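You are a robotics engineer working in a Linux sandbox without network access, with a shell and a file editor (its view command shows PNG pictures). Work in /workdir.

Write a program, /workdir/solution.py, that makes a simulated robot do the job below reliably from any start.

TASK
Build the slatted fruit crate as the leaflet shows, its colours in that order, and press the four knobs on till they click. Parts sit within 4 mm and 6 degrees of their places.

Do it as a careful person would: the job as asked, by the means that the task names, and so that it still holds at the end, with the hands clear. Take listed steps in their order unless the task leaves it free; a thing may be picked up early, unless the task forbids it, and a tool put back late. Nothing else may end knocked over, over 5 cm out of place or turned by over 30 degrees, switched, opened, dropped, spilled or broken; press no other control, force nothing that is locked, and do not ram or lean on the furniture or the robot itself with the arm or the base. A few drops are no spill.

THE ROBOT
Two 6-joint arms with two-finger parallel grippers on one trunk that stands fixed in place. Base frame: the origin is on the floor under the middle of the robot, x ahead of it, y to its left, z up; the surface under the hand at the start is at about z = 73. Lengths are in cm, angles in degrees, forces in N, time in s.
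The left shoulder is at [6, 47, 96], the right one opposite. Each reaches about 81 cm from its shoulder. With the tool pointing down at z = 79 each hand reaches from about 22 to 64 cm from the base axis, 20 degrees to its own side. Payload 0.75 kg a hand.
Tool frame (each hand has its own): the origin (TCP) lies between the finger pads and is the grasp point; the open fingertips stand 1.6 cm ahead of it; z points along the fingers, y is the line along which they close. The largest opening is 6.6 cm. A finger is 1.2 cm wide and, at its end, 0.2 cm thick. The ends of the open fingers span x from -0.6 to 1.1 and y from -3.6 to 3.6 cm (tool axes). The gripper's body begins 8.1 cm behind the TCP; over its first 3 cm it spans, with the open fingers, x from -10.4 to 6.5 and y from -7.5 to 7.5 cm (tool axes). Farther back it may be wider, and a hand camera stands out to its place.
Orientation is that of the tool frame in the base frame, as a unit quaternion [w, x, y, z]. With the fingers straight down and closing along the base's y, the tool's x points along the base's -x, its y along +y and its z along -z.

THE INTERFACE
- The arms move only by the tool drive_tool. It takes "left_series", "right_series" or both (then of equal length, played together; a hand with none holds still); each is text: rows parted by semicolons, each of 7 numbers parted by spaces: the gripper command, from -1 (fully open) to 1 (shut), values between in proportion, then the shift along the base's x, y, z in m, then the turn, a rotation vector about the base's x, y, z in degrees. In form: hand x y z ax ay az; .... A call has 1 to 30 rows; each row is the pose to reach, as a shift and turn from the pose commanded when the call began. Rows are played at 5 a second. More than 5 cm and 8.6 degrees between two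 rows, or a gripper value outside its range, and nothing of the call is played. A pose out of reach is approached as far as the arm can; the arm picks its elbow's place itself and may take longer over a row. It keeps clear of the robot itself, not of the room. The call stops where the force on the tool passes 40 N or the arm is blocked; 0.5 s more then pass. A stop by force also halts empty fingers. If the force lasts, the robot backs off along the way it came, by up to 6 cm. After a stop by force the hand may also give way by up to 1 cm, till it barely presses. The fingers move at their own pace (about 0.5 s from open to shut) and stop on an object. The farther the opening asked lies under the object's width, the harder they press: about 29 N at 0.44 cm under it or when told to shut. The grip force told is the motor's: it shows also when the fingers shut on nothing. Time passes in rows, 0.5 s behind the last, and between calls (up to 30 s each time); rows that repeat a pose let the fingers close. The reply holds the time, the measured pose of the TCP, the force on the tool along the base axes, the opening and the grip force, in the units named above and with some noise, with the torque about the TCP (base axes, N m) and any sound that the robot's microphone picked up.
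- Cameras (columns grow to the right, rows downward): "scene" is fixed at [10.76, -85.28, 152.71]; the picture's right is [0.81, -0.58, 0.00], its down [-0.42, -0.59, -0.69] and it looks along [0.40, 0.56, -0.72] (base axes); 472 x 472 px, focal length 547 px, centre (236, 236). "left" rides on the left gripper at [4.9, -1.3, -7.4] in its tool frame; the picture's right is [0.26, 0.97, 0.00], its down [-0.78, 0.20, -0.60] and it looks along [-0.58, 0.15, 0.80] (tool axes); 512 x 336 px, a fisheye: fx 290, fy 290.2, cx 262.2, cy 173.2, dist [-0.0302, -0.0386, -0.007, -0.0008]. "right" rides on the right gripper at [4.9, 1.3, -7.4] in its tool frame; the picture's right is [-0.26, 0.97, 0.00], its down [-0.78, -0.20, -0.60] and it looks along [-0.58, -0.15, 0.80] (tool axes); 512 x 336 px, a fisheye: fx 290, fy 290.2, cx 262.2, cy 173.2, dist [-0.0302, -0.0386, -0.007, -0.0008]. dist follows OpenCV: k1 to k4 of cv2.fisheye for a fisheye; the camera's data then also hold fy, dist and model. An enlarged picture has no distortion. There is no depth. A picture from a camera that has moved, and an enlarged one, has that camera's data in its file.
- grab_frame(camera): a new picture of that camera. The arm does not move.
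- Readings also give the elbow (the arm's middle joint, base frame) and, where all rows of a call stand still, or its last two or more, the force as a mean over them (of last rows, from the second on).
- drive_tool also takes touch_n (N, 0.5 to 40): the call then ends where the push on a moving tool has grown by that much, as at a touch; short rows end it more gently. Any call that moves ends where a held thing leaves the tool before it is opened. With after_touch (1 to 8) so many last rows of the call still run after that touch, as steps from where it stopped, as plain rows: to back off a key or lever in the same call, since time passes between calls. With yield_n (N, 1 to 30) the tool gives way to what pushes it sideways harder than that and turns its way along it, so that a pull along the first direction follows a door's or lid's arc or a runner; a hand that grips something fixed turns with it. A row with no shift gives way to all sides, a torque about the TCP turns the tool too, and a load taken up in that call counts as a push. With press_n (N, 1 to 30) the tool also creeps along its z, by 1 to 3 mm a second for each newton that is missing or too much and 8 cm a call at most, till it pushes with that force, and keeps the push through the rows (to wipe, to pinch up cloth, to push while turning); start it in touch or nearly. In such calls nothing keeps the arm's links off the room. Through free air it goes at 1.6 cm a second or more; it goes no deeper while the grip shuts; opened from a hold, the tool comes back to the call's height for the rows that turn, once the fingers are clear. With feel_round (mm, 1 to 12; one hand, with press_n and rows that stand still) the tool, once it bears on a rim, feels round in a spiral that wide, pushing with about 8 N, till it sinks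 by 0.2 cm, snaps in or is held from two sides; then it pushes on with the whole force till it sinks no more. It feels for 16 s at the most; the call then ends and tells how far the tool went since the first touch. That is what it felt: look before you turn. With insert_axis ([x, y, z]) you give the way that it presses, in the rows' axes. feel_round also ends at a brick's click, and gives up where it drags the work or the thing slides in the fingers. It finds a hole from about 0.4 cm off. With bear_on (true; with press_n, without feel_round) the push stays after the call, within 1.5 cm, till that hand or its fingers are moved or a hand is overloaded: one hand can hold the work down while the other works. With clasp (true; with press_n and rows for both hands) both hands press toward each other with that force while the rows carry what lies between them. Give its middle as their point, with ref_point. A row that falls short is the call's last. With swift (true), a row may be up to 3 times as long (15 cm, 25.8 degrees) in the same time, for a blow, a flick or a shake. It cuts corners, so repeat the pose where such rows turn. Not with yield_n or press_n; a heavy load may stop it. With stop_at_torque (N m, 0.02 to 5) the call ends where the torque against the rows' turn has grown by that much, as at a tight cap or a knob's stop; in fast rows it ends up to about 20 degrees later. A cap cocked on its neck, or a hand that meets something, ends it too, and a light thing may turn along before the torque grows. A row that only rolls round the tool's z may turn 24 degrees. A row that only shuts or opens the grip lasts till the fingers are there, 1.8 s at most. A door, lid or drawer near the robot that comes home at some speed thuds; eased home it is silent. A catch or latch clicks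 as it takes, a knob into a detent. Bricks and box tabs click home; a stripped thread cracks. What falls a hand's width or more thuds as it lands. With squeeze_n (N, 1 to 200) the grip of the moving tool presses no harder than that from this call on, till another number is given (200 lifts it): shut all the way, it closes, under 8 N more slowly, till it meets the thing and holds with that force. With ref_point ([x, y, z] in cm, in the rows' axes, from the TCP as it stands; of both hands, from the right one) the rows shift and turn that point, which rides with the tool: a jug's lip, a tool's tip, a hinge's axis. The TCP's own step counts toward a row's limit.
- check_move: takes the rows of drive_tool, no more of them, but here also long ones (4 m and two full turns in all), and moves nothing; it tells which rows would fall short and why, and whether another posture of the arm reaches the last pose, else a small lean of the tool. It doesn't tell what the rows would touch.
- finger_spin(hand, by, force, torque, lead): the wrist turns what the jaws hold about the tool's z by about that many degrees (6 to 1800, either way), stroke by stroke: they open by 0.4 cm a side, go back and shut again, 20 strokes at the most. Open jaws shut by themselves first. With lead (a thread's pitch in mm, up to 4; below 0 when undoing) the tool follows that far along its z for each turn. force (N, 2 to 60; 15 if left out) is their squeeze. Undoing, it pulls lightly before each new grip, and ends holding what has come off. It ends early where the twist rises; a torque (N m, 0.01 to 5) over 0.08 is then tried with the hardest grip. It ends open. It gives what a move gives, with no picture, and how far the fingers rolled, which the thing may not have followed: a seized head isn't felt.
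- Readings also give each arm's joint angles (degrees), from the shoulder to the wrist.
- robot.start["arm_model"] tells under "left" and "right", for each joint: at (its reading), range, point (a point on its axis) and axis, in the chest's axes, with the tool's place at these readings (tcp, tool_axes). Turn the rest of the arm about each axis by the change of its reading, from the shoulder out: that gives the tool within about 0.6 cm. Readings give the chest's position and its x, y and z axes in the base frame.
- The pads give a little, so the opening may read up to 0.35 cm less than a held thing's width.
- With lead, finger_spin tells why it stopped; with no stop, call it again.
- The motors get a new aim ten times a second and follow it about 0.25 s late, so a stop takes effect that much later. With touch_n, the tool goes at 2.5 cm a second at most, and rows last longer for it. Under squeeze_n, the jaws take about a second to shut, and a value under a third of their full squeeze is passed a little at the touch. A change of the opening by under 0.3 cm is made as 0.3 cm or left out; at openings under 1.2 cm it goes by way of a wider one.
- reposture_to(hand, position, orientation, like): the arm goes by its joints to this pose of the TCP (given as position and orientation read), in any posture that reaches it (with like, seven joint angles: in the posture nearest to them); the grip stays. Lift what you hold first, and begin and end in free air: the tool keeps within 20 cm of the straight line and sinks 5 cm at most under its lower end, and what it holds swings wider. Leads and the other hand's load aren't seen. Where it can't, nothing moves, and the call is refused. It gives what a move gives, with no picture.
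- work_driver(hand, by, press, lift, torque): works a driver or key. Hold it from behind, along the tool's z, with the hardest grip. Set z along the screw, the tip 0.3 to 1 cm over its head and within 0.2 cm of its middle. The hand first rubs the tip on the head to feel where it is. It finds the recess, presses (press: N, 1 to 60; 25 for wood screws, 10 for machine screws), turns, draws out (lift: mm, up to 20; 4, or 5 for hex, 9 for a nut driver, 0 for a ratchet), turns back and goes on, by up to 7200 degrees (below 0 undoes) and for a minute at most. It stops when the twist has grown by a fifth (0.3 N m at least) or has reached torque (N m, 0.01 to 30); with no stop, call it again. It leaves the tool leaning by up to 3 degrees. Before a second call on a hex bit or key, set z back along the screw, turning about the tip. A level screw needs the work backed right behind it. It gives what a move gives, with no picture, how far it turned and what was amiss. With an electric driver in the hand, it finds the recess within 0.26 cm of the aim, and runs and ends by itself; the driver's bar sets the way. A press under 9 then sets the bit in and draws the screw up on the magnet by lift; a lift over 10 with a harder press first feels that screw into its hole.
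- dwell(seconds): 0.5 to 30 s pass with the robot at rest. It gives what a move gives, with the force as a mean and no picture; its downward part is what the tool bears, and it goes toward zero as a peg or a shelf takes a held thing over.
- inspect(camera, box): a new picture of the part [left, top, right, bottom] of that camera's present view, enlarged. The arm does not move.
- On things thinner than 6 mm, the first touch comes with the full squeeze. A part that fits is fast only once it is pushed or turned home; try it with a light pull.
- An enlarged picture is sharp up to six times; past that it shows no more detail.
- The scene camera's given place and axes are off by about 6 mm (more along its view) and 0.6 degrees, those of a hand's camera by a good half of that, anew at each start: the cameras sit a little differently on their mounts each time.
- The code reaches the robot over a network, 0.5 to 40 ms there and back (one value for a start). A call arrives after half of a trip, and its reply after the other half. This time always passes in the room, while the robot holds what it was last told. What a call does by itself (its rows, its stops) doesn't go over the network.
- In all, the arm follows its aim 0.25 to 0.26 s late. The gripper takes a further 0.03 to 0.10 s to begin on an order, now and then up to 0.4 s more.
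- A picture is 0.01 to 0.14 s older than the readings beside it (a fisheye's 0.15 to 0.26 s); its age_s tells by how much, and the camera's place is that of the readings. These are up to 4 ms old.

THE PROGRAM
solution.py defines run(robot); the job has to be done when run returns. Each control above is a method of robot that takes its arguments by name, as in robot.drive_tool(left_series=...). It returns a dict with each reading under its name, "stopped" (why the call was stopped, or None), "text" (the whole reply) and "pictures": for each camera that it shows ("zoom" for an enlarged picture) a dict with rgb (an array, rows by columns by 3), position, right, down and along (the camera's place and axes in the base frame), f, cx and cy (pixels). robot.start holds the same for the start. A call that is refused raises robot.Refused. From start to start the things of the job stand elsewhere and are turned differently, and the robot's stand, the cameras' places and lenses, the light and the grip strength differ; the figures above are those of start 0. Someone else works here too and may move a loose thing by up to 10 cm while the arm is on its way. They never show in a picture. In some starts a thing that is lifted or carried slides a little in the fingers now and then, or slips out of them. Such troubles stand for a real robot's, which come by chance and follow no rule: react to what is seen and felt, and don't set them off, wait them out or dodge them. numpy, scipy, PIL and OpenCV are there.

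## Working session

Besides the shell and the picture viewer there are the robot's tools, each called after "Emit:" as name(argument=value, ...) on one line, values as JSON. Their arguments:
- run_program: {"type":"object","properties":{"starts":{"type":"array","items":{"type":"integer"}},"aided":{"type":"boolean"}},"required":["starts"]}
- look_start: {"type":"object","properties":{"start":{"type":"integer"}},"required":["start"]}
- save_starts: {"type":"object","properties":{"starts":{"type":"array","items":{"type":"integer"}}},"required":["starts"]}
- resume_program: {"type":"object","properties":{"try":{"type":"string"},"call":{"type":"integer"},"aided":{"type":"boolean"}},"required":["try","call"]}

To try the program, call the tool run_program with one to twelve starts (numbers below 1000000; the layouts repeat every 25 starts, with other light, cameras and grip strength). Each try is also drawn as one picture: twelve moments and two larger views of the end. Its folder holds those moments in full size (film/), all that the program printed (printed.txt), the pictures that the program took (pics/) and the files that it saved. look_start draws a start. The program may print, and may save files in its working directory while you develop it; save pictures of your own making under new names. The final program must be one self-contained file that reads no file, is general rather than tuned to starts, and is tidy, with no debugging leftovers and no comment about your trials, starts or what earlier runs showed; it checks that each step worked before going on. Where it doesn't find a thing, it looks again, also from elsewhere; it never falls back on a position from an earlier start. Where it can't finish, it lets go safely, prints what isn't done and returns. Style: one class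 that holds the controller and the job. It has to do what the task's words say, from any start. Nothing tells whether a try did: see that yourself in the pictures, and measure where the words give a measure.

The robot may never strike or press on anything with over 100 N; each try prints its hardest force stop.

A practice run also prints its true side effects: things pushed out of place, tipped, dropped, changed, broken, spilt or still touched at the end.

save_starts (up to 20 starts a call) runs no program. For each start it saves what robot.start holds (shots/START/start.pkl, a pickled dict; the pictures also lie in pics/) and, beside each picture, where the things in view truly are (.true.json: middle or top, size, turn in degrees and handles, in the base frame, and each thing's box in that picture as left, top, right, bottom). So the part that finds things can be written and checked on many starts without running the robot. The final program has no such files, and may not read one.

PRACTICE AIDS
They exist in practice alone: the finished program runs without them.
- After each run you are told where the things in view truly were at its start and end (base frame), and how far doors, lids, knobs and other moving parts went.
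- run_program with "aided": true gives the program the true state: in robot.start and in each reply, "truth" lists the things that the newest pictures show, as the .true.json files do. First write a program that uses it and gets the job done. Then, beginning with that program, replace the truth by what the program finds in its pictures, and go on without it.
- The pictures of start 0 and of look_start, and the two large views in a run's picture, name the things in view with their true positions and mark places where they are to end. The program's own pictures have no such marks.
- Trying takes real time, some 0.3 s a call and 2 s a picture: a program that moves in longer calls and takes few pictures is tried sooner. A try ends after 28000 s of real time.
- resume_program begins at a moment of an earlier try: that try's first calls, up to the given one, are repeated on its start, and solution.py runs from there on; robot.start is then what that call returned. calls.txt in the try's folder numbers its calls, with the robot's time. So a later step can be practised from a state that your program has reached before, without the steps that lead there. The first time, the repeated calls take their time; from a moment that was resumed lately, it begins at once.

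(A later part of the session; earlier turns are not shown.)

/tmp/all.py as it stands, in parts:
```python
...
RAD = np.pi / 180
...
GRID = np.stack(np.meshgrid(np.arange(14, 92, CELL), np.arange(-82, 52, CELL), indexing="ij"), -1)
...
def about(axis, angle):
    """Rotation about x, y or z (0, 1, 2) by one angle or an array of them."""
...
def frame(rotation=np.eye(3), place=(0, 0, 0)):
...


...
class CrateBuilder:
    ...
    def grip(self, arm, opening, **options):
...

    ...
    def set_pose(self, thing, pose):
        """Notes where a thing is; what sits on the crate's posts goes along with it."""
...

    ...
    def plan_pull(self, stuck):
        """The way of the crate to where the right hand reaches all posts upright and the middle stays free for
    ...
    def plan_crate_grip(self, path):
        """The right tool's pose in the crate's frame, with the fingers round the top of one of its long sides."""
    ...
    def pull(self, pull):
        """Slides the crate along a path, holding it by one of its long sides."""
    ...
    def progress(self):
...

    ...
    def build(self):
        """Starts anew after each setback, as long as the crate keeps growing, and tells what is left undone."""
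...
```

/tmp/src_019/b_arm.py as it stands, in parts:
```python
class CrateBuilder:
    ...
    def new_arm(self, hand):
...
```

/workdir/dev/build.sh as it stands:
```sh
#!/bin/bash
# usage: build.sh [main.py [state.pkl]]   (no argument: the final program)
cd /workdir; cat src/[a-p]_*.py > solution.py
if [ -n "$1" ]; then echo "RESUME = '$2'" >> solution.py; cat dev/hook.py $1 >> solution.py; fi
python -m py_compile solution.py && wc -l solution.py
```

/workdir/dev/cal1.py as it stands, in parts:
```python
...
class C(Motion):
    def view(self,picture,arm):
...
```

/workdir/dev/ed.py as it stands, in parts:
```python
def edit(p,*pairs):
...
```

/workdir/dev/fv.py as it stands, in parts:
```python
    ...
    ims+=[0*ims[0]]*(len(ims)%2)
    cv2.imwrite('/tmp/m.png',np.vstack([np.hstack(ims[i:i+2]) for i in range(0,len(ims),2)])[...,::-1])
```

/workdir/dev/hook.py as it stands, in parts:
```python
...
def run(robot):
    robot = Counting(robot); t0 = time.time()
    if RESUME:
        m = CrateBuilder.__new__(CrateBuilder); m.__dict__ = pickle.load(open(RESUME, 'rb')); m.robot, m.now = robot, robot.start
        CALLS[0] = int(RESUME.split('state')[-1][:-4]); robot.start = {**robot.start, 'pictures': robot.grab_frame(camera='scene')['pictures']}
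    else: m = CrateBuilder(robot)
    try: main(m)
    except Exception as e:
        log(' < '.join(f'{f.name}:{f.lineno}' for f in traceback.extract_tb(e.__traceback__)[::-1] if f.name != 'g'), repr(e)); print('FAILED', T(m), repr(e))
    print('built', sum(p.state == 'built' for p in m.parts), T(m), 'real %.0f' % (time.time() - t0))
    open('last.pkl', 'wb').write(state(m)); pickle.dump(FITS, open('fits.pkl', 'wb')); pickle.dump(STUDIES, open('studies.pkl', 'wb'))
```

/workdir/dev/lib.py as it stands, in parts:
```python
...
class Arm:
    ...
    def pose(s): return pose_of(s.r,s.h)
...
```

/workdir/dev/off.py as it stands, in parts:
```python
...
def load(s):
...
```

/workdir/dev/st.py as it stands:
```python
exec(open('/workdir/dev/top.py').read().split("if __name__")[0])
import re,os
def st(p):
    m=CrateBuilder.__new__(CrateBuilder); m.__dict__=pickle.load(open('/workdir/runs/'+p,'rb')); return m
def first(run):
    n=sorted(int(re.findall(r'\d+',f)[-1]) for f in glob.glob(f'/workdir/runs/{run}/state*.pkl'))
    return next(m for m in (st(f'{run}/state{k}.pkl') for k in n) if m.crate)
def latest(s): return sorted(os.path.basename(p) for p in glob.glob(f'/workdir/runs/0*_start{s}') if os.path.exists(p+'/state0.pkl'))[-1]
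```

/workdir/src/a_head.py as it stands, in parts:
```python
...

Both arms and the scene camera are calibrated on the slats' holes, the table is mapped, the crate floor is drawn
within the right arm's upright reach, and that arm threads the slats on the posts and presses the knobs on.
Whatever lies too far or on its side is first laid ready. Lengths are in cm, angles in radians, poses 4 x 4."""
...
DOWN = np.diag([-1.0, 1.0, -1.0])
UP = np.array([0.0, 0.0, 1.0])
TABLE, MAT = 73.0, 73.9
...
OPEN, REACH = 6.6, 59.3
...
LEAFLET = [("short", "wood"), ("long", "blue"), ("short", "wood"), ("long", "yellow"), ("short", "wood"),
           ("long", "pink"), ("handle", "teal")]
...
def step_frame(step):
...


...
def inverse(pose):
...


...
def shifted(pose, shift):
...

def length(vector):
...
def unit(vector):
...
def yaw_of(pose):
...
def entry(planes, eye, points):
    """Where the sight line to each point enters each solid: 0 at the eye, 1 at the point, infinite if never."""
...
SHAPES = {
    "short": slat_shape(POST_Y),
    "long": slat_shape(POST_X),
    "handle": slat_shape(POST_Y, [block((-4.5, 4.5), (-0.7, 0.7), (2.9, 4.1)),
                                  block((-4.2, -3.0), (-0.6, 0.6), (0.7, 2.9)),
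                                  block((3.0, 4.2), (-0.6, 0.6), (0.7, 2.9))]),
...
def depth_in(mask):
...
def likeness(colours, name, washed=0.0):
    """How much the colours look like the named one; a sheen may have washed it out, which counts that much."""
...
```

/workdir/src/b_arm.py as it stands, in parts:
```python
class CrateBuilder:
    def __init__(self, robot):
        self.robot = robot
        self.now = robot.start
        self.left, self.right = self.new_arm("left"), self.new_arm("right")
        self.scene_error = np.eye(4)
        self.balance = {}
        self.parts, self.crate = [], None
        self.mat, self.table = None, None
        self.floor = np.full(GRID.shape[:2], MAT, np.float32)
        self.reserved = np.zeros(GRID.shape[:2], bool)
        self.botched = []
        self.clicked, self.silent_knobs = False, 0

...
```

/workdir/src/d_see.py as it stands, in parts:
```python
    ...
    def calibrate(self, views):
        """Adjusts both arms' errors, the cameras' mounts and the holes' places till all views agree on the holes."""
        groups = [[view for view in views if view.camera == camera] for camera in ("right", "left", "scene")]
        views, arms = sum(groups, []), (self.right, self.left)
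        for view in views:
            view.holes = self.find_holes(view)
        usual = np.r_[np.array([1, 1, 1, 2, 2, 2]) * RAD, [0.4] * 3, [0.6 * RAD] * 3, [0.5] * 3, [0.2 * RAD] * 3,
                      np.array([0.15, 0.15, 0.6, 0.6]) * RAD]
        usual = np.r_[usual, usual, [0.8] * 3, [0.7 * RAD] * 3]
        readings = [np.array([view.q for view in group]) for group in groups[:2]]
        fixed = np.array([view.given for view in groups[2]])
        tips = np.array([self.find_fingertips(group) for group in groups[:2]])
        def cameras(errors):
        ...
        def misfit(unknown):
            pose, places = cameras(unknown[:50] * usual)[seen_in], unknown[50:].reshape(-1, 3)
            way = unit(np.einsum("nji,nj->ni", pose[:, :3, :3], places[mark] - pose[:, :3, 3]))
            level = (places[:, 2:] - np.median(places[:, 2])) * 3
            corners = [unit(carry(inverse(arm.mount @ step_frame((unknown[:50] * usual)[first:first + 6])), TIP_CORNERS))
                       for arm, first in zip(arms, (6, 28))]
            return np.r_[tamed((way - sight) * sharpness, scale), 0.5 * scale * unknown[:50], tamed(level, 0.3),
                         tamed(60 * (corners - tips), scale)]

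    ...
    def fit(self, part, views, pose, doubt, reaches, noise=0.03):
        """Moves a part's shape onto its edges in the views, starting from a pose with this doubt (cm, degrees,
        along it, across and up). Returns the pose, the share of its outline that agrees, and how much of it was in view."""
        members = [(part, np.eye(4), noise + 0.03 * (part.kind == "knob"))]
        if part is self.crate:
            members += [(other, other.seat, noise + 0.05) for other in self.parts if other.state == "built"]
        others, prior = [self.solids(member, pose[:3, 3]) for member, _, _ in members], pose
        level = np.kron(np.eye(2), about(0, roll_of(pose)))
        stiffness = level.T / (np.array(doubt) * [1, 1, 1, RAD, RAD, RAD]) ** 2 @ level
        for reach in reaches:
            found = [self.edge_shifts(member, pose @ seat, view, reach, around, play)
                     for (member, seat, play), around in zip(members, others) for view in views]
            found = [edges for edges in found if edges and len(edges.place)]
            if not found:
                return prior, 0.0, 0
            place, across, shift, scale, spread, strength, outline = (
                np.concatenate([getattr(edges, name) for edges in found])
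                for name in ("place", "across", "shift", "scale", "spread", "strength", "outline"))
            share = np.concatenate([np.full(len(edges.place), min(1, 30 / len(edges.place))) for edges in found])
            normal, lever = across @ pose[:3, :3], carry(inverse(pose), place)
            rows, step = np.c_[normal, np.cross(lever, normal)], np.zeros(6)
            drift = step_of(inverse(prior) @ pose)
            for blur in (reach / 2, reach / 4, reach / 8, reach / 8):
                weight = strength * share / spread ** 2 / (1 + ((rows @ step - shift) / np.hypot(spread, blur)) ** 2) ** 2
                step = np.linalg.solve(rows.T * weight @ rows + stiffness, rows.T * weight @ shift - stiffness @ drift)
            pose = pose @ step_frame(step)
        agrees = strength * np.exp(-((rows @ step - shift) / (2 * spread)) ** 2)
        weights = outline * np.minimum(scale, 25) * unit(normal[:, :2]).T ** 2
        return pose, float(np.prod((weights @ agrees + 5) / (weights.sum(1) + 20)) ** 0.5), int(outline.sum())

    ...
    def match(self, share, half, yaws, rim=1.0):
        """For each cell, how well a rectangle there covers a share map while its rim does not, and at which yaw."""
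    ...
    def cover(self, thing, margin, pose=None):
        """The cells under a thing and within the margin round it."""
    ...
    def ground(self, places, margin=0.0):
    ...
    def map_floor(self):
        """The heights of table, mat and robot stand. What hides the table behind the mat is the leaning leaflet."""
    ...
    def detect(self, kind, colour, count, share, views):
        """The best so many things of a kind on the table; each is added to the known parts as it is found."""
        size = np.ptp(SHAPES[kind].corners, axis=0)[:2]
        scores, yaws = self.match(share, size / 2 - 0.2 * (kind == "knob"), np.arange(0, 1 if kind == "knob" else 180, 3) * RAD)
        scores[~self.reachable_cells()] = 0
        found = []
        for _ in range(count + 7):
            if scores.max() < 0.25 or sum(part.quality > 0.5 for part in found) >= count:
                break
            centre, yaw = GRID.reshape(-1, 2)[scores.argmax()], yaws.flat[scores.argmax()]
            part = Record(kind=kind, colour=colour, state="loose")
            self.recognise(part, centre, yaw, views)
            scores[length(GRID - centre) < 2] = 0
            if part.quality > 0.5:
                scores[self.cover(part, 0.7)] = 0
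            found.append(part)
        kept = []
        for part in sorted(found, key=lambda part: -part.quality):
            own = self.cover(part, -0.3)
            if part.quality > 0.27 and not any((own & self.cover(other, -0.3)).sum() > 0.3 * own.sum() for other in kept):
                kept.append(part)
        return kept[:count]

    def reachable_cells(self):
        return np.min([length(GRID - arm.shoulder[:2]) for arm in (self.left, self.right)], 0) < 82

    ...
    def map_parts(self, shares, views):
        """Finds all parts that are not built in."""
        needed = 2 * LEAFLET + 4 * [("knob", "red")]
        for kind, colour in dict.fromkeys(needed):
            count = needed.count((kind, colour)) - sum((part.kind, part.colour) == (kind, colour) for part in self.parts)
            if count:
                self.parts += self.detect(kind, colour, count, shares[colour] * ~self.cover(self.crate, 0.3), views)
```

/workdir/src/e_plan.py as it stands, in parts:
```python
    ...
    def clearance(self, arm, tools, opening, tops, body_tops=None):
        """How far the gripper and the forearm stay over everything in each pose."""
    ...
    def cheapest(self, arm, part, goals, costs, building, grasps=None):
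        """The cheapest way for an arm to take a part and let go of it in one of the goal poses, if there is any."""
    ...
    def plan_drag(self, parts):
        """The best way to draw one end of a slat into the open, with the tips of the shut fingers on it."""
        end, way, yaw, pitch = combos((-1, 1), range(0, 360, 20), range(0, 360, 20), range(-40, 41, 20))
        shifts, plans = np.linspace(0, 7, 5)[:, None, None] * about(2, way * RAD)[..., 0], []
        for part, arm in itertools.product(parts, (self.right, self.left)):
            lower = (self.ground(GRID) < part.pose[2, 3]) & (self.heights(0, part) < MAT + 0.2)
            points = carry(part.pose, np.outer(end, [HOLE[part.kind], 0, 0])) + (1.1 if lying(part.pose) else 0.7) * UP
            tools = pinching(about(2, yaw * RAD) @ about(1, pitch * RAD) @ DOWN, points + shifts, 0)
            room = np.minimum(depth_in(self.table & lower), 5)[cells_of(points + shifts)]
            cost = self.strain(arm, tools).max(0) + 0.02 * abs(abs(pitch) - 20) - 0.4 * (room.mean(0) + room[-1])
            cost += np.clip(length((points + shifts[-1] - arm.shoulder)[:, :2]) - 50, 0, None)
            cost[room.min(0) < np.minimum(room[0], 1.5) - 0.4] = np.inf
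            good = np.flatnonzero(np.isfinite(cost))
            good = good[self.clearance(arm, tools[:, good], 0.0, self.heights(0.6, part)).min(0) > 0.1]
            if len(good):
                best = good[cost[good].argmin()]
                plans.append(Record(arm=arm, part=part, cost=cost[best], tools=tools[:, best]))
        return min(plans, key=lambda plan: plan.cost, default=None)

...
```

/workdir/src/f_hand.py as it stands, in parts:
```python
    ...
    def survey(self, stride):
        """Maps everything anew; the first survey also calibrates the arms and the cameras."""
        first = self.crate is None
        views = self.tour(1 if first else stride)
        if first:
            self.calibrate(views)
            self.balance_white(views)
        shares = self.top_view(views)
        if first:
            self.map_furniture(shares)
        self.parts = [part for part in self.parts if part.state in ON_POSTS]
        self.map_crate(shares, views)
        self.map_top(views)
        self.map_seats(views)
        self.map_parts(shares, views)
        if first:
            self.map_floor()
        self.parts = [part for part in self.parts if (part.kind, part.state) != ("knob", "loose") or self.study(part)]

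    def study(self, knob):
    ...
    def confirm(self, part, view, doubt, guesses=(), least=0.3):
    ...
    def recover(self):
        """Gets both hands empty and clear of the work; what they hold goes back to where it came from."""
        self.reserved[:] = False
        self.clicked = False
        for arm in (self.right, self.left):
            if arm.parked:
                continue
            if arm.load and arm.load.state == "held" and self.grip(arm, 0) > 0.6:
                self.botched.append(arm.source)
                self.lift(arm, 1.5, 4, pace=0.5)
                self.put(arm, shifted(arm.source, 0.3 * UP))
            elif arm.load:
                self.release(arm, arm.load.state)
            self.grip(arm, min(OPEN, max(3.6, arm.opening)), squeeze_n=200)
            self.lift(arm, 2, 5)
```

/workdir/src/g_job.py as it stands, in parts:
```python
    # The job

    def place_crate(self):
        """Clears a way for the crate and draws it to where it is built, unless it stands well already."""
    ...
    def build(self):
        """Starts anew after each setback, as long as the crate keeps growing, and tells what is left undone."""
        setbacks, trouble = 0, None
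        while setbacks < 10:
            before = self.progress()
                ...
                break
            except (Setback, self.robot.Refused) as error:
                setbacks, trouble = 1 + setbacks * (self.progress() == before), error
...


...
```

```bash
cd /workdir; cat > /tmp/a.py <<'E'
exec(open('dev/st.py').read())
ims=[]
for f in ('019_start21/state884.pkl','019_start21/state1049.pkl'):
    m=st(f); print(m.progress(),m.crate.pose[:3,3],[ (p.kind,p.pose[:2,3].round().tolist()) for p in m.parts if p.state=='loose'])
    start=m.crate.pose
    for d in ([3,7,0],[5,4,0],[0,8,0]):
        m.set_pose(m.crate,start)
        path=np.array([frame(about(2,s*10*RAD)@start[:3,:3],start[:3,3]+s*np.array(d)) for s in np.linspace(0,1,9)])
        g=m.plan_crate_grip(path); print(d,None if g is None else (g[:3,3],g[:3,2]))
        m.set_pose(m.crate,path[-1]); p=m.plan_pull([]); print('  back',p and (p.path[-1][:3,3],p.grip[:3,3],p.grip[:3,2],len(p.crowd)))
E
OMP_NUM_THREADS=1 timeout 250 python3 /tmp/a.py
```

```text
10 [ 43.35 -21.56  73.88] [('long', [36.0, 7.0]), ('long', [52.0, 12.0]), ('handle', [54.0, -53.0]), ('handle', [53.0, -41.0]), ('knob', [28.0, -3.0]), ('knob', [27.0, -11.0]), ('knob', [44.0, -46.0]), ('knob', [46.0, -50.0])]
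[3, 7, 0] (array([0.42, 6.8 , 8.25]), array([ 0.,  0., -1.]))
  back (array([ 42.  , -23.  ,  73.88]), array([0.42, 6.8 , 8.25]), array([ 0.,  0., -1.]), 0)
[5, 4, 0] (array([0.42, 6.8 , 8.25]), array([ 0.,  0., -1.]))
  back (array([ 42.  , -23.  ,  73.88]), array([0.42, 6.8 , 8.25]), array([ 0.,  0., -1.]), 0)
[0, 8, 0] (array([0.42, 6.8 , 8.25]), array([ 0.,  0., -1.]))
  back (array([ 42.  , -23.  ,  73.88]), array([0.42, 6.8 , 8.25]), array([ 0.,  0., -1.]), 0)
14 [ 43.52 -21.21  73.92] [('knob', [28.0, -3.0]), ('knob', [27.0, -11.0]), ('knob', [44.0, -46.0]), ('knob', [46.0, -50.0])]
[3, 7, 0] (array([ 0.42,  6.8 , 11.05]), array([ 0.,  0., -1.]))
  back (array([ 42.  , -23.  ,  73.92]), array([ 0.42,  6.8 , 11.05]), array([ 0.,  0., -1.]), 0)
[5, 4, 0] (array([ 0.42,  6.8 , 11.05]), array([ 0.,  0., -1.]))
  back (array([ 42.  , -23.  ,  73.92]), array([ 0.42,  6.8 , 11.05]), array([ 0.,  0., -1.]), 0)
[0, 8, 0] (array([ 0.42,  6.8 , 11.05]), array([ 0.,  0., -1.]))
  back (array([ 42.  , -23.  ,  73.92]), array([ 0.42,  6.8 , 11.05]), array([ 0.,  0., -1.]), 0)
```

```bash
cd /workdir; cat > dev/m2.py <<'E'
def main(m):
    start = m.crate.pose
    path = np.array([frame(about(2, s*10*RAD) @ start[:3, :3], start[:3, 3] + s*np.array([4, 6, 0])) for s in np.linspace(0, 1, 9)])
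    m.pull(Record(path=path, grip=m.plan_crate_grip(path)))
    m.set_pose(m.crate, start)
    m.build()
E
dev/build.sh dev/m2.py /workdir/runs/019_start21/state884.pkl
```

```text
1780 solution.py
```

Emit:
resume_program(try="019_start21", call=884)

```text
start 21: the program ran to its end; ended at 1507 s after 549 calls; force stops 0; side effects: none; picture: runs/020_start21/film.png
truly, at the start (base frame, cm): crate floor middle [46.8, -13.8, 80.5], turned -93.0 degrees; short slat middle [32.5, -30.0, 74.6], turned -3.0 degrees; short slat middle [32.2, -35.6, 74.6], turned -3.0 degrees; long blue slat middle [57.6, 11.9, 74.6], turned -93.0 degrees; long blue slat middle [42.8, 15.2, 74.6], turned -93.0 degrees; short slat middle [32.0, -41.2, 74.6], turned -3.0 degrees; short slat middle [33.1, -51.9, 74.6], turned 54.0 degrees; long yellow slat middle [46.4, 12.4, 74.6], turned -93.0 degrees; long yellow slat middle [29.6, 13.2, 74.6], turned -93.0 degrees; short slat middle [50.5, -30.8, 74.6], turned -3.0 degrees; short slat middle [50.2, -36.4, 74.6], turned -3.0 degrees; long pink slat middle [52.0, 12.1, 74.6], turned -93.0 degrees; long pink slat middle [35.8, 7.3, 74.6], turned 81.0 degrees; handle slat middle [53.3, -41.3, 76.3], turned 178.0 degrees; handle slat middle [53.6, -53.5, 76.3], turned -133.0 degrees; crate knob middle [28.2, -3.5, 75.0], turned 43.0 degrees
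truly, at the end (base frame, cm): crate floor middle [42.4, -22.4, 80.5], turned -77.0 degrees; short slat middle [40.2, -12.9, 76.7], turned 13.0 degrees; short slat middle [44.7, -32.0, 79.5], turned -166.0 degrees; long blue slat middle [35.9, -24.0, 78.1], turned -76.0 degrees; long blue slat middle [49.0, -20.9, 78.1], turned -77.0 degrees; short slat middle [40.1, -12.9, 82.3], turned -167.0 degrees; short slat middle [44.6, -31.9, 82.3], turned -166.0 degrees; long yellow slat middle [35.8, -24.1, 80.9], turned -77.0 degrees; long yellow slat middle [48.9, -20.8, 80.9], turned -77.0 degrees; short slat middle [40.1, -12.9, 79.5], turned -167.0 degrees; short slat middle [44.7, -32.0, 76.7], turned 14.0 degrees; long pink slat middle [35.8, -23.9, 83.7], turned -76.0 degrees; long pink slat middle [48.9, -20.8, 83.7], turned 103.0 degrees; handle slat middle [44.7, -31.9, 86.8], turned -166.0 degrees; handle slat middle [40.2, -12.8, 86.8], turned 14.0 degrees; crate knob middle [38.1, -33.5, 87.0], turned 83.0 degrees
built 18 [1433 t1507] real 1135
```

```bash
cd /workdir; grep -v "^  " runs/020_start21/log.txt | cut -c1-170; grep -c snap runs/020_start21/log.txt; sed -n 1,32p runs/020_start21/log.txt | cut -c1-150
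```

```text
[885 t972] pull [ 43.35 -21.56] [ 47.35 -15.56] 91 101 [0.42 6.8  8.25] [ 0.  0. -1.]
[907 t992] recover
[971 t1088] study [28.   -3.45 75.02] [0. 0. 1.] True
[983 t1105] study [ 46.08 -50.25  75.  ] [0. 0. 1.] True
[996 t1127] study [ 26.83 -11.23  74.99] [0. 0. 1.] True
[1008 t1144] study [ 44.28 -45.6   75.02] [0. 0. 1.] True
[1008 t1144] survey 18 mat [ 42.   -13.67] crate [ 47.36 -15.62] minq 0.74 built 10
[1008 t1144] pull [ 47.36 -15.62] [ 42. -23.] 101 101 [0.42 6.8  8.25] [ 0.  0. -1.]
[1031 t1168] pick right long pink [35.61  7.42 74.6 ] roll 0 z [ 0.  0. -1.] off -6.5 cost 0.6
[1045 t1182] thread [ 0.   -6.8   9.75]
[1066 t1199] settle long pink 
[1066 t1199] pick left long pink [51.76 12.25 74.61] roll 0 z [-0.01 -0.21 -0.98] off -0.1 cost -1.7
[1080 t1216] put [39.95  3.82 75.99] [-0.11 -0.18 -0.98]
[1089 t1223] pick right long pink [40.09  4.04 74.52] roll 0 z [ 0.  0. -1.] off -6.5 cost 0.6
[1103 t1239] thread [0.   6.8  9.75]
[1128 t1259] settle long pink 
[1128 t1259] pick right handle teal [ 53.22 -41.19  74.61] roll -1 z [ 0.  0. -1.] off 3.5 cost 0.4
[1141 t1272] thread [-9.8   0.   11.15]
[1161 t1288] settle handle teal 
[1161 t1288] pick right handle teal [ 53.57 -53.38  74.57] roll 5 z [ 0.  0. -1.] off 3.6 cost 0.7
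[1174 t1302] thread [ 9.8   0.   11.15]
[1196 t1322] settle handle teal 
[1196 t1322] pick right knob red [ 26.83 -11.23  74.99] roll 0 z [ 0.  0. -1.] off 0.0 cost 0.0
[1211 t1334] thread [ 9.8  6.8 13.2]
[1233 t1350] settle knob red 
[1233 t1350] press knob 0 22
[1257 t1367] pick right knob red [28.   -3.45 75.02] roll 0 z [ 0.  0. -1.] off -0.0 cost 0.0
[1272 t1378] thread [-9.8  6.8 13.2]
[1296 t1397] settle knob red 
[1296 t1397] press knob 0 22
[1314 t1410] pick right knob red [ 46.08 -50.25  75.  ] roll 0 z [ 0.  0. -1.] off 0.0 cost 0.1
[1329 t1422] thread [ 9.8 -6.8 13.2]
[1352 t1440] settle knob red 
[1352 t1440] press knob 0 22
[1372 t1454] pick right knob red [ 44.28 -45.6   75.02] roll 0 z [ 0.2   0.28 -0.94] off -0.0 cost 0.4
[1387 t1468] thread [-9.8 -6.8 13.2]
[1408 t1485] settle knob red 
[1408 t1485] press knob 0 22
[1430 t1501] recover
4
[885 t972] pull [ 43.35 -21.56] [ 47.35 -15.56] 91 101 [0.42 6.8  8.25] [ 0.  0. -1.]
     lead z 88.11 err [0.13 0.21 1.2 ] [1.   2.62 0.12] F [1.  0.7 4.4]
   fit#0 crate loose q 0.84 n 248 d [ 0.11  0.    0.04  0.02 -0.05 -0.09]
     lead z 85.35 err [-0.29  0.19  0.28] [ 0.16 -0.04  0.29] F [1.6 2.6 3.9]
     lead z 83.95 err [-0.02  0.02 -0.1 ] [ 0.02  0.14 -0.16] F [1.2 1.3 3.5]
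     lead z 83.05 err [ 0.11 -0.06 -0.08] [-0.27 -0.13  0.09] F [2.5 1.4 4.9]
     lead z 82.55 err [ 0.04 -0.1  -0.09] [-0.06 -0.25  0.04] F [1.8 1.7 4.1]
     lead z 82.25 err [-0.2  -0.07 -0.23] [ 0.02  0.47 -0.39] F [-3.3 -3.8  2.8]
     lead z 82.15 err [-0.05 -0.07 -0.12] [ 0.   -0.02  0.01] F [-3.8 -2.4  0.9]
   sink -> -0.12
   grip 0 2.11 17.6
     lead z 82.11 err [-0.24 -0.19  0.05] [-0.31  0.27 -0.63] F [-10.1  -9.5   1. ]
     lead z 82.11 err [-0.07  0.01 -0.  ] [0.05 0.09 0.18] F [-10.1  -9.9   1.2]
     lead z 82.11 err [-0.08 -0.04 -0.06] [-0.17 -0.14  0.03] F [ -9.4 -10.6   1. ]
     lead z 82.11 err [-0.02  0.04  0.06] [ 0.04  0.2  -0.19] F [-10.9  -8.9   0.9]
     lead z 82.11 err [ 0.04 -0.07 -0.06] [0.07 0.03 0.06] F [-10.1  -9.2   1.6]
     lead z 82.11 err [ 0.13 -0.08 -0.04] [ 0.28  0.04 -0.08] F [-10.9  -9.9   1.7]
     lead z 82.11 err [-0.07  0.05 -0.03] [-0.34 -0.12 -0.06] F [-10.8  -9.8   0.8]
     lead z 82.11 err [ 0.06 -0.01  0.  ] [0.27 0.14 0.05] F [-10.9  -9.5   1.2]
   grip 4.2 4.22 0.1
     lead z 94.20 err [ 0.47  0.28 -0.32] [-0.21  0.32 -0.06] F [-1.4 -0.8 -6.4]
   fit#1 crate loose q 0.82 n 272 d [ 0.04 -0.08 -0.04  0.12 -0.06 -0.4 ]
[907 t992] recover
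   grip 4.2 4.22 0.1
     lead z 99.10 err [-0.01 -0.05 -0.32] [-0.11  0.19  0.1 ] F [-0.3 -1.6 -6.5]
     lead z 108.00 err [-0.08  0.41  1.21] [-1.95 -1.13  0.7 ] F [7.3 2.6 5.3]
     lead z 102.00 err [ 0.21  0.57 -0.93] [ 1.38  0.83 -0.59] F [-7.2  9.6 -3.6]
     lead z 98.00 err [ 0.22 -0.49  0.68] [-0.77  1.71  0.08] F [ 9.4 -4.2  5. ]
     lead z 98.00 err [-0.5   0.02 -0.72] [ 1.7   1.7  -0.31] F [-14.3  20.2  -7. ]
     lead z 93.00 err [ 0.18 -0.1   0.49] [-0.53  2.24  0.5 ] F [ 8.1 -8.8  0.9]
     lead z 94.00 err [-0.22  0.03 -0.17] [ 2.    1.11 -0.86] F [-12.4   5.4  -2.4]
     lead z 108.00 err [ 0.36 -0.15  0.86] [-0.2   2.42  0.46] F [ 7.6 -2.6  4.6]
```

View /workdir/runs/020_start21/film.png

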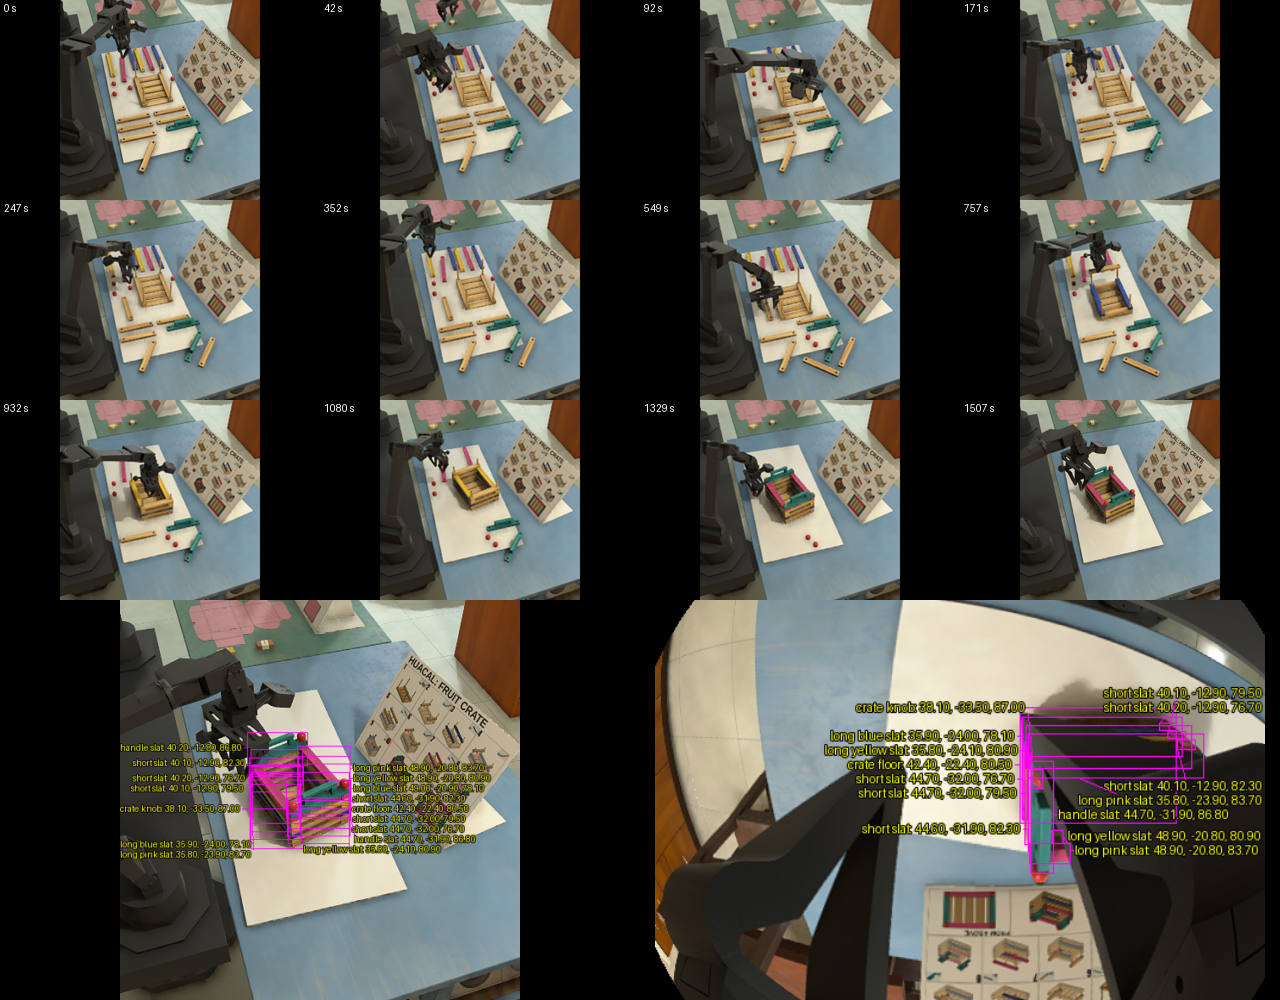

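```bash
cd /workdir; grep -H "SETBACK.*left the tool" runs/*/log.txt | sed 's/the held thing left the tool; the commanded pose is now the measured one//' | cut -c1-190; echo; awk 'length>120{print FILENAME":"FNR": "$0}' src/[a-p]_*.py
```

```text
runs/013_start8/log.txt:[649] SETBACK the right arm stopped: stopped in row 16 (right hand):  play<lead<pull<place_crate<build<main<run<<module><_run_code<_run_modu
runs/013_start8/log.txt:[1492] SETBACK the left arm stopped: stopped in row 4 (left hand):  play<lead<travel<visit<put<lay_down<move<complete<build<main<run<<modu
runs/014_start2/log.txt:[716] SETBACK the right arm stopped in row 4 (right hand):  play<lead<travel<visit<thread<complete<work<build<main<run<<module><_r
runs/014_start2/log.txt:[781] SETBACK the right arm stopped in row 5 (right hand):  play<lead<travel<visit<thread<complete<work<build<main<run<<module><_r
runs/014_start8/log.txt:[237] SETBACK the right arm stopped in row 24 (right hand):  play<lead<pull<place_crate<work<build<main<run<<module><_run_code<_run
runs/014_start8/log.txt:[324] SETBACK the right arm stopped in row 17 (right hand):  play<lead<pull<place_crate<work<build<main<run<<module><_run_code<_run
runs/014_start9/log.txt:[1082] SETBACK the right arm stopped in row 3 (right hand):  play<lead<lift<pick<complete<work<build<main<run<<module><_run_code<_r
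runs/015_start11/log.txt:[639] SETBACK the right arm stopped in row 4 (right hand):  play<lead<travel<visit<thread<complete<work<build<main<run<<module><_r
runs/015_start4/log.txt:[1031] SETBACK the right arm stopped in row 3 (right hand):  play<lead<lift<pick<complete<work<build<main<run<<module><_run_code<_r
runs/015_start5/log.txt:[734] SETBACK the right arm stopped in row 1 (right hand):  play<lead<travel<visit<thread<complete<work<build<main<run<<module><_r
runs/018_start11/log.txt:[1053] SETBACK the right arm stopped in row 4 (right hand):  play<lead<lift<pick<move<complete<work<build<main<run<<module><_run_co
runs/018_start14/log.txt:[549] SETBACK the right arm stopped in row 4 (right hand):  play<lead<lift<pick<complete<work<build<main<run<<module><_run_code<_r
runs/019_start19/log.txt:[318] SETBACK the right arm stopped in row 4 (right hand):  play<lead<lift<pick<complete<work<build<main<run<<module><_run_code<_r
runs/019_start19/log.txt:[684] SETBACK the right arm stopped in row 4 (right hand):  play<lead<lift<pick<complete<work<build<main<run<<module><_run_code<_r

src/a_head.py:324:     like = np.maximum(np.clip((saturation / least - 0.7) / 0.6, 0, 1), washed * np.clip((saturation - 0.04) / 0.1, 0, 1))
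src/d_see.py:147:             corners = [unit(carry(inverse(arm.mount @ step_frame((unknown[:50] * usual)[first:first + 6])), TIP_CORNERS))
src/d_see.py:210:         colours, within = self.colours(view, place[:, None] + np.arange(-12, 13)[:, None] * (across * step[:, None])[:, None])
src/d_see.py:211:         inner, outer = likeness(colours[:, :20], part.colour, 0.5 * (part.colour != "wood")), likeness(colours[:, 5:], part.colour)
src/d_see.py:233:         along it, across and up). Returns the pose, the share of its outline that agrees, and how much of it was in view."""
src/d_see.py:254:                 weight = strength * share / spread ** 2 / (1 + ((rows @ step - shift) / np.hypot(spread, blur)) ** 2) ** 2
src/d_see.py:377:             behind = (cells[..., 0] - flat[:, 0].min()) * (abs(cells[..., 1] - np.clip(cells[..., 1], flat[:, 1].min(), flat[:, 1].max())) < 1.5)
src/d_see.py:380:         _, label, stats, _ = cv2.connectedComponentsWithStats(cv2.morphologyEx(self.table, cv2.MORPH_OPEN, np.ones((9, 9))))
src/d_see.py:394:             guesses = [(flat @ frame(about(0, roll * RAD), [0, off, rise]), (1, 1, 0.5, 10, 3, 5)) for roll, off, rise in ways]
src/d_see.py:429:         shown = self.colours(view, place[None, None])[1].all() and entry(view.masks, view.pose[:3, 3], place).min(initial=9) > 1
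src/d_see.py:435:         scores, yaws = self.match(share, size / 2 - 0.2 * (kind == "knob"), np.arange(0, 1 if kind == "knob" else 180, 3) * RAD)
src/d_see.py:451:             if part.quality > 0.27 and not any((own & self.cover(other, -0.3)).sum() > 0.3 * own.sum() for other in kept):
src/d_see.py:499:             count = needed.count((kind, colour)) - sum((part.kind, part.colour) == (kind, colour) for part in self.parts)
src/e_plan.py:27:         """The best way to take a part for each way of holding it. Closing pads square up a part that they meet askew."""
src/e_plan.py:106:         pairs = np.argwhere((length(wrists - arm.shoulder) < REACH) & (lowest > self.ground(goals[:, None, :3, 3]) - 0.5))
src/e_plan.py:116:             cost += np.maximum(self.strain(arm, tools), self.strain(arm, shifted(ends[-1], np.multiply.outer(rise, UP))))
src/e_plan.py:138:         firm = np.where(places[:, 2, 3:] == MAT, depth_in(mat)[under] + np.r_[9, 9, 7 * [1], 9, 9], depth_in(~mat)[under])
src/e_plan.py:147:             strain = self.strain(self.right, shifted(tools, 0.7 * unit(tools[:, :3, 3] - self.right.shoulder))) - 0.04 * pitch
src/e_plan.py:149:                 ready[part_of] = np.where(self.clearance(self.right, tools[part_of], 3.8, tops) > 0, strain[part_of], np.inf)
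src/e_plan.py:176:             for plan in filter(None, (self.cheapest(arm, part, goals, costs, False) for arm in (self.right, self.left))):
src/e_plan.py:198:         tools = frame(about(2, yaw * RAD) @ about(1, pitch * RAD) @ DOWN, place) @ frame(place=np.outer(back, [4, 0, -9]))
src/f_hand.py:68:             self.confirm(part, view, (0.5, 0.12, 0.4, 1.5, 3, 0.7), guesses @ frame(place=np.outer(slides, [1, 0, 0])), least)
src/f_hand.py:196:         goal = shifted(frame(about(2, yaw_of(part.pose) - yaw_of(place)) @ place[:3, :3], part.pose[:3, 3]), -height * UP)
src/g_job.py:60:             parts = [part for part in self.parts if (part.kind, part.colour, part.state) == (step.kind, step.colour, "loose")]
```

```bash
cd /workdir; cp -r src /tmp/src_020; cat > /tmp/e.py <<'E'
exec(open('dev/ed.py').read())
edit('src/a_head.py',
('''    like = np.maximum(np.clip((saturation / least - 0.7) / 0.6, 0, 1), washed * np.clip((saturation - 0.04) / 0.1, 0, 1))
    like = like / (1 + off ** 6)
''','''    full, pale = np.clip((saturation / least - 0.7) / 0.6, 0, 1), np.clip((saturation - 0.04) / 0.1, 0, 1)
    like = np.maximum(full, washed * pale) / (1 + off ** 6)
'''),
("the table is mapped, the crate floor is drawn\n","the table is mapped, the crate floor is drawn\n"))
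edit('src/d_see.py',
('''            pose, places = cameras(unknown[:50] * usual)[seen_in], unknown[50:].reshape(-1, 3)
''','''            errors, places = unknown[:50] * usual, unknown[50:].reshape(-1, 3)
            pose = cameras(errors)[seen_in]
'''),
('''step_frame((unknown[:50] * usual)[first:first + 6])''','''step_frame(errors[first:first + 6])'''),
('''        colours, within = self.colours(view, place[:, None] + np.arange(-12, 13)[:, None] * (across * step[:, None])[:, None])
        inner, outer = likeness(colours[:, :20], part.colour, 0.5 * (part.colour != "wood")), likeness(colours[:, 5:], part.colour)
''','''        probes = place[:, None] + np.arange(-12, 13)[:, None] * (across * step[:, None])[:, None]
        colours, within = self.colours(view, probes)
        inner = likeness(colours[:, :20], part.colour, 0.5 * (part.colour != "wood"))
        outer = likeness(colours[:, 5:], part.colour)
'''),
('''        """Moves a part's shape onto its edges in the views, starting from a pose with this doubt (cm, degrees,
        along it, across and up). Returns the pose, the share of its outline that agrees, and how much of it was in view."""
''','''        """Moves a part's shape onto its edges in the views, starting from a pose with this doubt (cm, then degrees;
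        along, across and up). Returns the pose, the share of its outline that agrees, and how much of it is in view."""
'''),
('''                weight = strength * share / spread ** 2 / (1 + ((rows @ step - shift) / np.hypot(spread, blur)) ** 2) ** 2
''','''                off = (rows @ step - shift) / np.hypot(spread, blur)
                weight = strength * share / spread ** 2 / (1 + off ** 2) ** 2
'''),
('''            behind = (cells[..., 0] - flat[:, 0].min()) * (abs(cells[..., 1] - np.clip(cells[..., 1], flat[:, 1].min(), flat[:, 1].max())) < 1.5)
            floor = np.maximum(floor, TABLE + np.minimum(1.8 * behind, 27))
''','''            abreast = (cells[..., 1] > flat[:, 1].min() - 1.5) & (cells[..., 1] < flat[:, 1].max() + 1.5)
            floor = np.maximum(floor, TABLE + abreast * np.minimum(1.8 * (cells[..., 0] - flat[:, 0].min()), 27))
'''),
('''        _, label, stats, _ = cv2.connectedComponentsWithStats(cv2.morphologyEx(self.table, cv2.MORPH_OPEN, np.ones((9, 9))))
''','''        top = cv2.morphologyEx(self.table, cv2.MORPH_OPEN, np.ones((9, 9)))
        _, label, stats, _ = cv2.connectedComponentsWithStats(top)
'''),
('''            guesses = [(flat @ frame(about(0, roll * RAD), [0, off, rise]), (1, 1, 0.5, 10, 3, 5)) for roll, off, rise in ways]
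''','''            guesses = [(flat @ frame(about(0, roll * RAD), [0, off, rise]), (1, 1, 0.5, 10, 3, 5))
                       for roll, off, rise in ways]
'''),
('''        shown = self.colours(view, place[None, None])[1].all() and entry(view.masks, view.pose[:3, 3], place).min(initial=9) > 1
        return shown * view.focal[0] / length(place - view.pose[:3, 3])
''','''        eye = view.pose[:3, 3]
        shown = self.colours(view, place[None, None])[1].all() and entry(view.masks, eye, place).min(initial=9) > 1
        return shown * view.focal[0] / length(place - eye)
'''),
('''        """The best so many things of a kind on the table; each is added to the known parts as it is found."""
        size = np.ptp(SHAPES[kind].corners, axis=0)[:2]
        scores, yaws = self.match(share, size / 2 - 0.2 * (kind == "knob"), np.arange(0, 1 if kind == "knob" else 180, 3) * RAD)
''','''        """The best so many things of a kind and colour on the table."""
        half = np.ptp(SHAPES[kind].corners, axis=0)[:2] / 2 - 0.2 * (kind == "knob")
        scores, yaws = self.match(share, half, np.arange(0, 1 if kind == "knob" else 180, 3) * RAD)
'''),
('''            if part.quality > 0.27 and not any((own & self.cover(other, -0.3)).sum() > 0.3 * own.sum() for other in kept):
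''','''            overlap = max(((own & self.cover(other, -0.3)).sum() for other in kept), default=0)
            if part.quality > 0.27 and overlap <= 0.3 * own.sum():
'''),
(('''        needed = 2 * LEAFLET''',None),'''        needed, free = 2 * LEAFLET + 4 * [("knob", "red")], ~self.cover(self.crate, 0.3)
        known = [(part.kind, part.colour) for part in self.parts]
        for kind, colour in dict.fromkeys(needed):
            count = needed.count((kind, colour)) - known.count((kind, colour))
            if count:
                self.parts += self.detect(kind, colour, count, shares[colour] * free, views)

'''))
edit('src/e_plan.py',
('"""The best way to take a part for each way of holding it. Closing pads square up a part that they meet askew."""',
 '"""The best way to take a part for each way of holding it. Closing pads square up what they meet askew."""'),
('''        pairs = np.argwhere((length(wrists - arm.shoulder) < REACH) & (lowest > self.ground(goals[:, None, :3, 3]) - 0.5))
''','''        near, clear = length(wrists - arm.shoulder) < REACH, lowest > self.ground(goals[:, None, :3, 3]) - 0.5
        pairs = np.argwhere(near & clear)
'''),
('''            cost += np.maximum(self.strain(arm, tools), self.strain(arm, shifted(ends[-1], np.multiply.outer(rise, UP))))
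''','''            cost += self.strain(arm, np.array([tools, shifted(ends[-1], np.multiply.outer(rise, UP))])).max(0)
'''),
('''        firm = np.where(places[:, 2, 3:] == MAT, depth_in(mat)[under] + np.r_[9, 9, 7 * [1], 9, 9], depth_in(~mat)[under])
''','''        overhang = np.r_[9, 9, 7 * [1], 9, 9]
        firm = np.where(places[:, 2, 3:] == MAT, depth_in(mat)[under] + overhang, depth_in(~mat)[under])
'''),
('''            strain = self.strain(self.right, shifted(tools, 0.7 * unit(tools[:, :3, 3] - self.right.shoulder))) - 0.04 * pitch
            for part_of in np.array_split(np.flatnonzero(np.isfinite(strain) & np.isinf(ready)), 12):
                ready[part_of] = np.where(self.clearance(self.right, tools[part_of], 3.8, tops) > 0, strain[part_of], np.inf)
''','''            farther = shifted(tools, 0.7 * unit(tools[:, :3, 3] - self.right.shoulder))
            strain = self.strain(self.right, farther) - 0.04 * pitch
            for some in np.array_split(np.flatnonzero(np.isfinite(strain) & np.isinf(ready)), 12):
                ready[some] = np.where(self.clearance(self.right, tools[some], 3.8, tops) > 0, strain[some], np.inf)
'''),
('''            for plan in filter(None, (self.cheapest(arm, part, goals, costs, False) for arm in (self.right, self.left))):
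''','''            for plan in filter(None, (self.cheapest(arm, part, goals, costs, False) for arm in self.arms)):
'''),
('''        tools = frame(about(2, yaw * RAD) @ about(1, pitch * RAD) @ DOWN, place) @ frame(place=np.outer(back, [4, 0, -9]))
        for arm in (self.right, self.left):
''','''        tools = frame(about(2, yaw * RAD) @ about(1, pitch * RAD) @ DOWN, place)
        tools = tools @ frame(place=np.outer(back, [4, 0, -9]))
        for arm in self.arms:
'''),
("for arm in (self.right, self.left))","for arm in self.arms)"),
("itertools.product(parts, (self.right, self.left))","itertools.product(parts, self.arms)"))
edit('src/b_arm.py',('''        self.left, self.right = self.new_arm("left"), self.new_arm("right")
        self.scene_error = np.eye(4)
''','''        self.right, self.left = self.arms = self.new_arm("right"), self.new_arm("left")
        self.calibrated, self.scene_error = False, np.eye(4)
''')) if 'self.scene_error = np.eye(4)' in open('src/b_arm.py').read() else edit('src/a_head.py',('''        self.left, self.right = self.new_arm("left"), self.new_arm("right")
        self.scene_error = np.eye(4)
''','''        self.right, self.left = self.arms = self.new_arm("right"), self.new_arm("left")
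        self.calibrated, self.scene_error = False, np.eye(4)
'''))
edit('src/d_see.py',("views, arms = sum(groups, []), (self.right, self.left)","views, arms = sum(groups, []), self.arms"),
("for arm in (self.left, self.right)], 0) < 82","for arm in self.arms], 0) < 82"))
edit('src/f_hand.py',
('''            self.confirm(part, view, (0.5, 0.12, 0.4, 1.5, 3, 0.7), guesses @ frame(place=np.outer(slides, [1, 0, 0])), least)
''','''            guesses = guesses @ frame(place=np.outer(slides, [1, 0, 0]))
            self.confirm(part, view, (0.5, 0.12, 0.4, 1.5, 3, 0.7), guesses, least)
'''),
('''        goal = shifted(frame(about(2, yaw_of(part.pose) - yaw_of(place)) @ place[:3, :3], part.pose[:3, 3]), -height * UP)
        goal = goal @ inverse(arm.hold)
''','''        level = about(2, yaw_of(part.pose) - yaw_of(place)) @ place[:3, :3]
        goal = frame(level, part.pose[:3, 3] - height * UP) @ inverse(arm.hold)
'''),
("        first = self.crate is None\n","        first = not self.calibrated\n"),
("            self.map_floor()\n","            self.map_floor()\n            self.calibrated = True\n"),
("        for arm in (self.right, self.left):\n","        for arm in self.arms:\n"))
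edit('src/g_job.py',
('''            parts = [part for part in self.parts if (part.kind, part.colour, part.state) == (step.kind, step.colour, "loose")]
''','''            parts = [part for part in self.parts if (part.colour, part.state) == (step.colour, "loose")]
'''),
('''    # The job
''','''
    # The job
''') if not open('src/f_hand.py').read().endswith('\n\n') else ('    # The job\n','    # The job\n'),
('''        """Starts anew after each setback, as long as the crate keeps growing, and tells what is left undone."""
''','''        """Starts anew after each setback, as long as the crate keeps growing, and tells what is left undone.
        A picture that the sums cannot make sense of counts as a setback."""
'''),
("            except (Setback, self.robot.Refused) as error:","            except (Setback, self.robot.Refused, ValueError, IndexError, cv2.error) as error:"))
edit('dev/st.py',("m.__dict__=pickle.load(open('/workdir/runs/'+p,'rb')); return m","m.__dict__=pickle.load(open('/workdir/runs/'+p,'rb')); m.arms=(m.right,m.left); m.calibrated=m.crate is not None; return m"))
edit('dev/hook.py',("m.robot, m.now = robot, robot.start\n","m.robot, m.now = robot, robot.start\n        m.arms = (m.right, m.left); m.calibrated = m.crate is not None\n"))
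E
python3 /tmp/e.py && dev/build.sh && awk 'length>120{print FILENAME":"FNR": "$0}' solution.py; python3 -m pyflakes solution.py 2>&1 | head; grep -n "self.left, self.right\|self.right, self.left" solution.py; python3 - <<'E'
import re,ast
s=open('/workdir/solution.py').read(); t=ast.parse(s)
names=[n.name for n in ast.walk(t) if isinstance(n,ast.FunctionDef)]+[x.id for n in t.body if isinstance(n,ast.Assign) for tg in n.targets for x in ast.walk(tg) if isinstance(x,ast.Name)]
print([n for n in names if len(re.findall(r'\b'+n+r'\b',s))<2])
for f in ast.walk(t):
    if isinstance(f,ast.FunctionDef):
        st={x.id for x in ast.walk(f) if isinstance(x,ast.Name) and isinstance(x.ctx,ast.Store)}|{a.arg for a in f.args.args}
        ld={x.id for x in ast.walk(f) if isinstance(x,ast.Name) and isinstance(x.ctx,ast.Load)}
        if st-ld-{'_'}: print(f.name,st-ld-{'_'})
print(re.findall(r'\n\n\n+    .*|[^\n]\n    def .*|[^\n]\n    # .*',s)[:20])
E
```

```text
1710 solution.py
python3.13: No module named pyflakes
333:        self.right, self.left = self.arms = self.new_arm("right"), self.new_arm("left")
1325:        for arm in (self.left, self.right):
['run', '__init__']
[':\n    def __init__(self, robot):', 'd\n    def forward(arm, q):', 'd\n    def joints(arm, pose):', 'd\n    def joint_errors(arm, q, errors):', 'd\n    def raised(arm, pose, rise, spare=0.0):', ')\n    # Cameras', 'd\n    def camera_frame(picture):', 'd\n    def find_holes(view):', 'd\n    def find_fingertips(views):', 'd\n    def gather(views, poses, marks, gate, apart):', 'd\n    def judge_knob(view, outline, scale, poses):', 'd\n    def footprint(centre, yaw, half, cells=GRID):', 'd\n    def room(points, tops):']
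```

```bash
cd /workdir; echo >> src/c_move.py; tail -c 200 src/c_move.py | cat -A | tail -4; python3 - <<'E'
import cv2,glob,numpy as np,os
ims=[]
for s in range(0,22):
    r=sorted(glob.glob(f'/workdir/runs/0*_start{s}/pics/000_scene.png'))
    if r: ims.append(cv2.resize(cv2.imread(r[-1]),(320,320),interpolation=cv2.INTER_AREA))
print(len(ims))
E
```

```text
$
    def lift(self, arm, *rises, pace=1.0):$
        self.lead(arm, self.raised(arm, self.tool(arm), np.array(rises)), pace)$
$
22
```

```bash
cd /workdir; cat > /tmp/a.py <<'E'
exec(open('dev/st.py').read())
ims=[]
for s in (1,11,12,13,14,15,16,17,18,19,20,21):
    run=sorted(glob.glob(f'runs/01[789]_start{s}'))[0]
    f=sorted(glob.glob(run+'/views*.pkl'),key=lambda f:int(re.findall(r'\d+',f)[-1]))[0]
    d,views=pickle.load(open(f,'rb')); m0=first(os.path.basename(run))
    m=CrateBuilder.__new__(CrateBuilder); m.__dict__=d
    high=GRID[(m0.floor>76)&(GRID[...,0]>40)]
    c=np.r_[high[:,0].min()+4,np.median(high[high[:,0]<high[:,0].min()+6,1]),86]
    sc=[v for v in views if v.camera=='scene']
    u,v=np.meshgrid(np.linspace(21,-21,400),np.linspace(15,-15,300))
    P=c+u[...,None]*np.array([0,1,0])+v[...,None]*np.array([.35,0,.93])
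    im=np.zeros((300,400,3),np.float32)
    for w in sc:
        col,ok=m.colours(w,P); im[ok]=col[ok]
    im=np.uint8(np.clip(im,0,255)); cv2.putText(im,str(s),(5,25),0,.8,(255,0,0),2); ims.append(im)
cv2.imwrite('/tmp/m.png',np.vstack([np.hstack(ims[i:i+4]) for i in range(0,12,4)])[...,::-1])
E
OMP_NUM_THREADS=1 timeout 250 python3 /tmp/a.py
```

```text
(no output)
```

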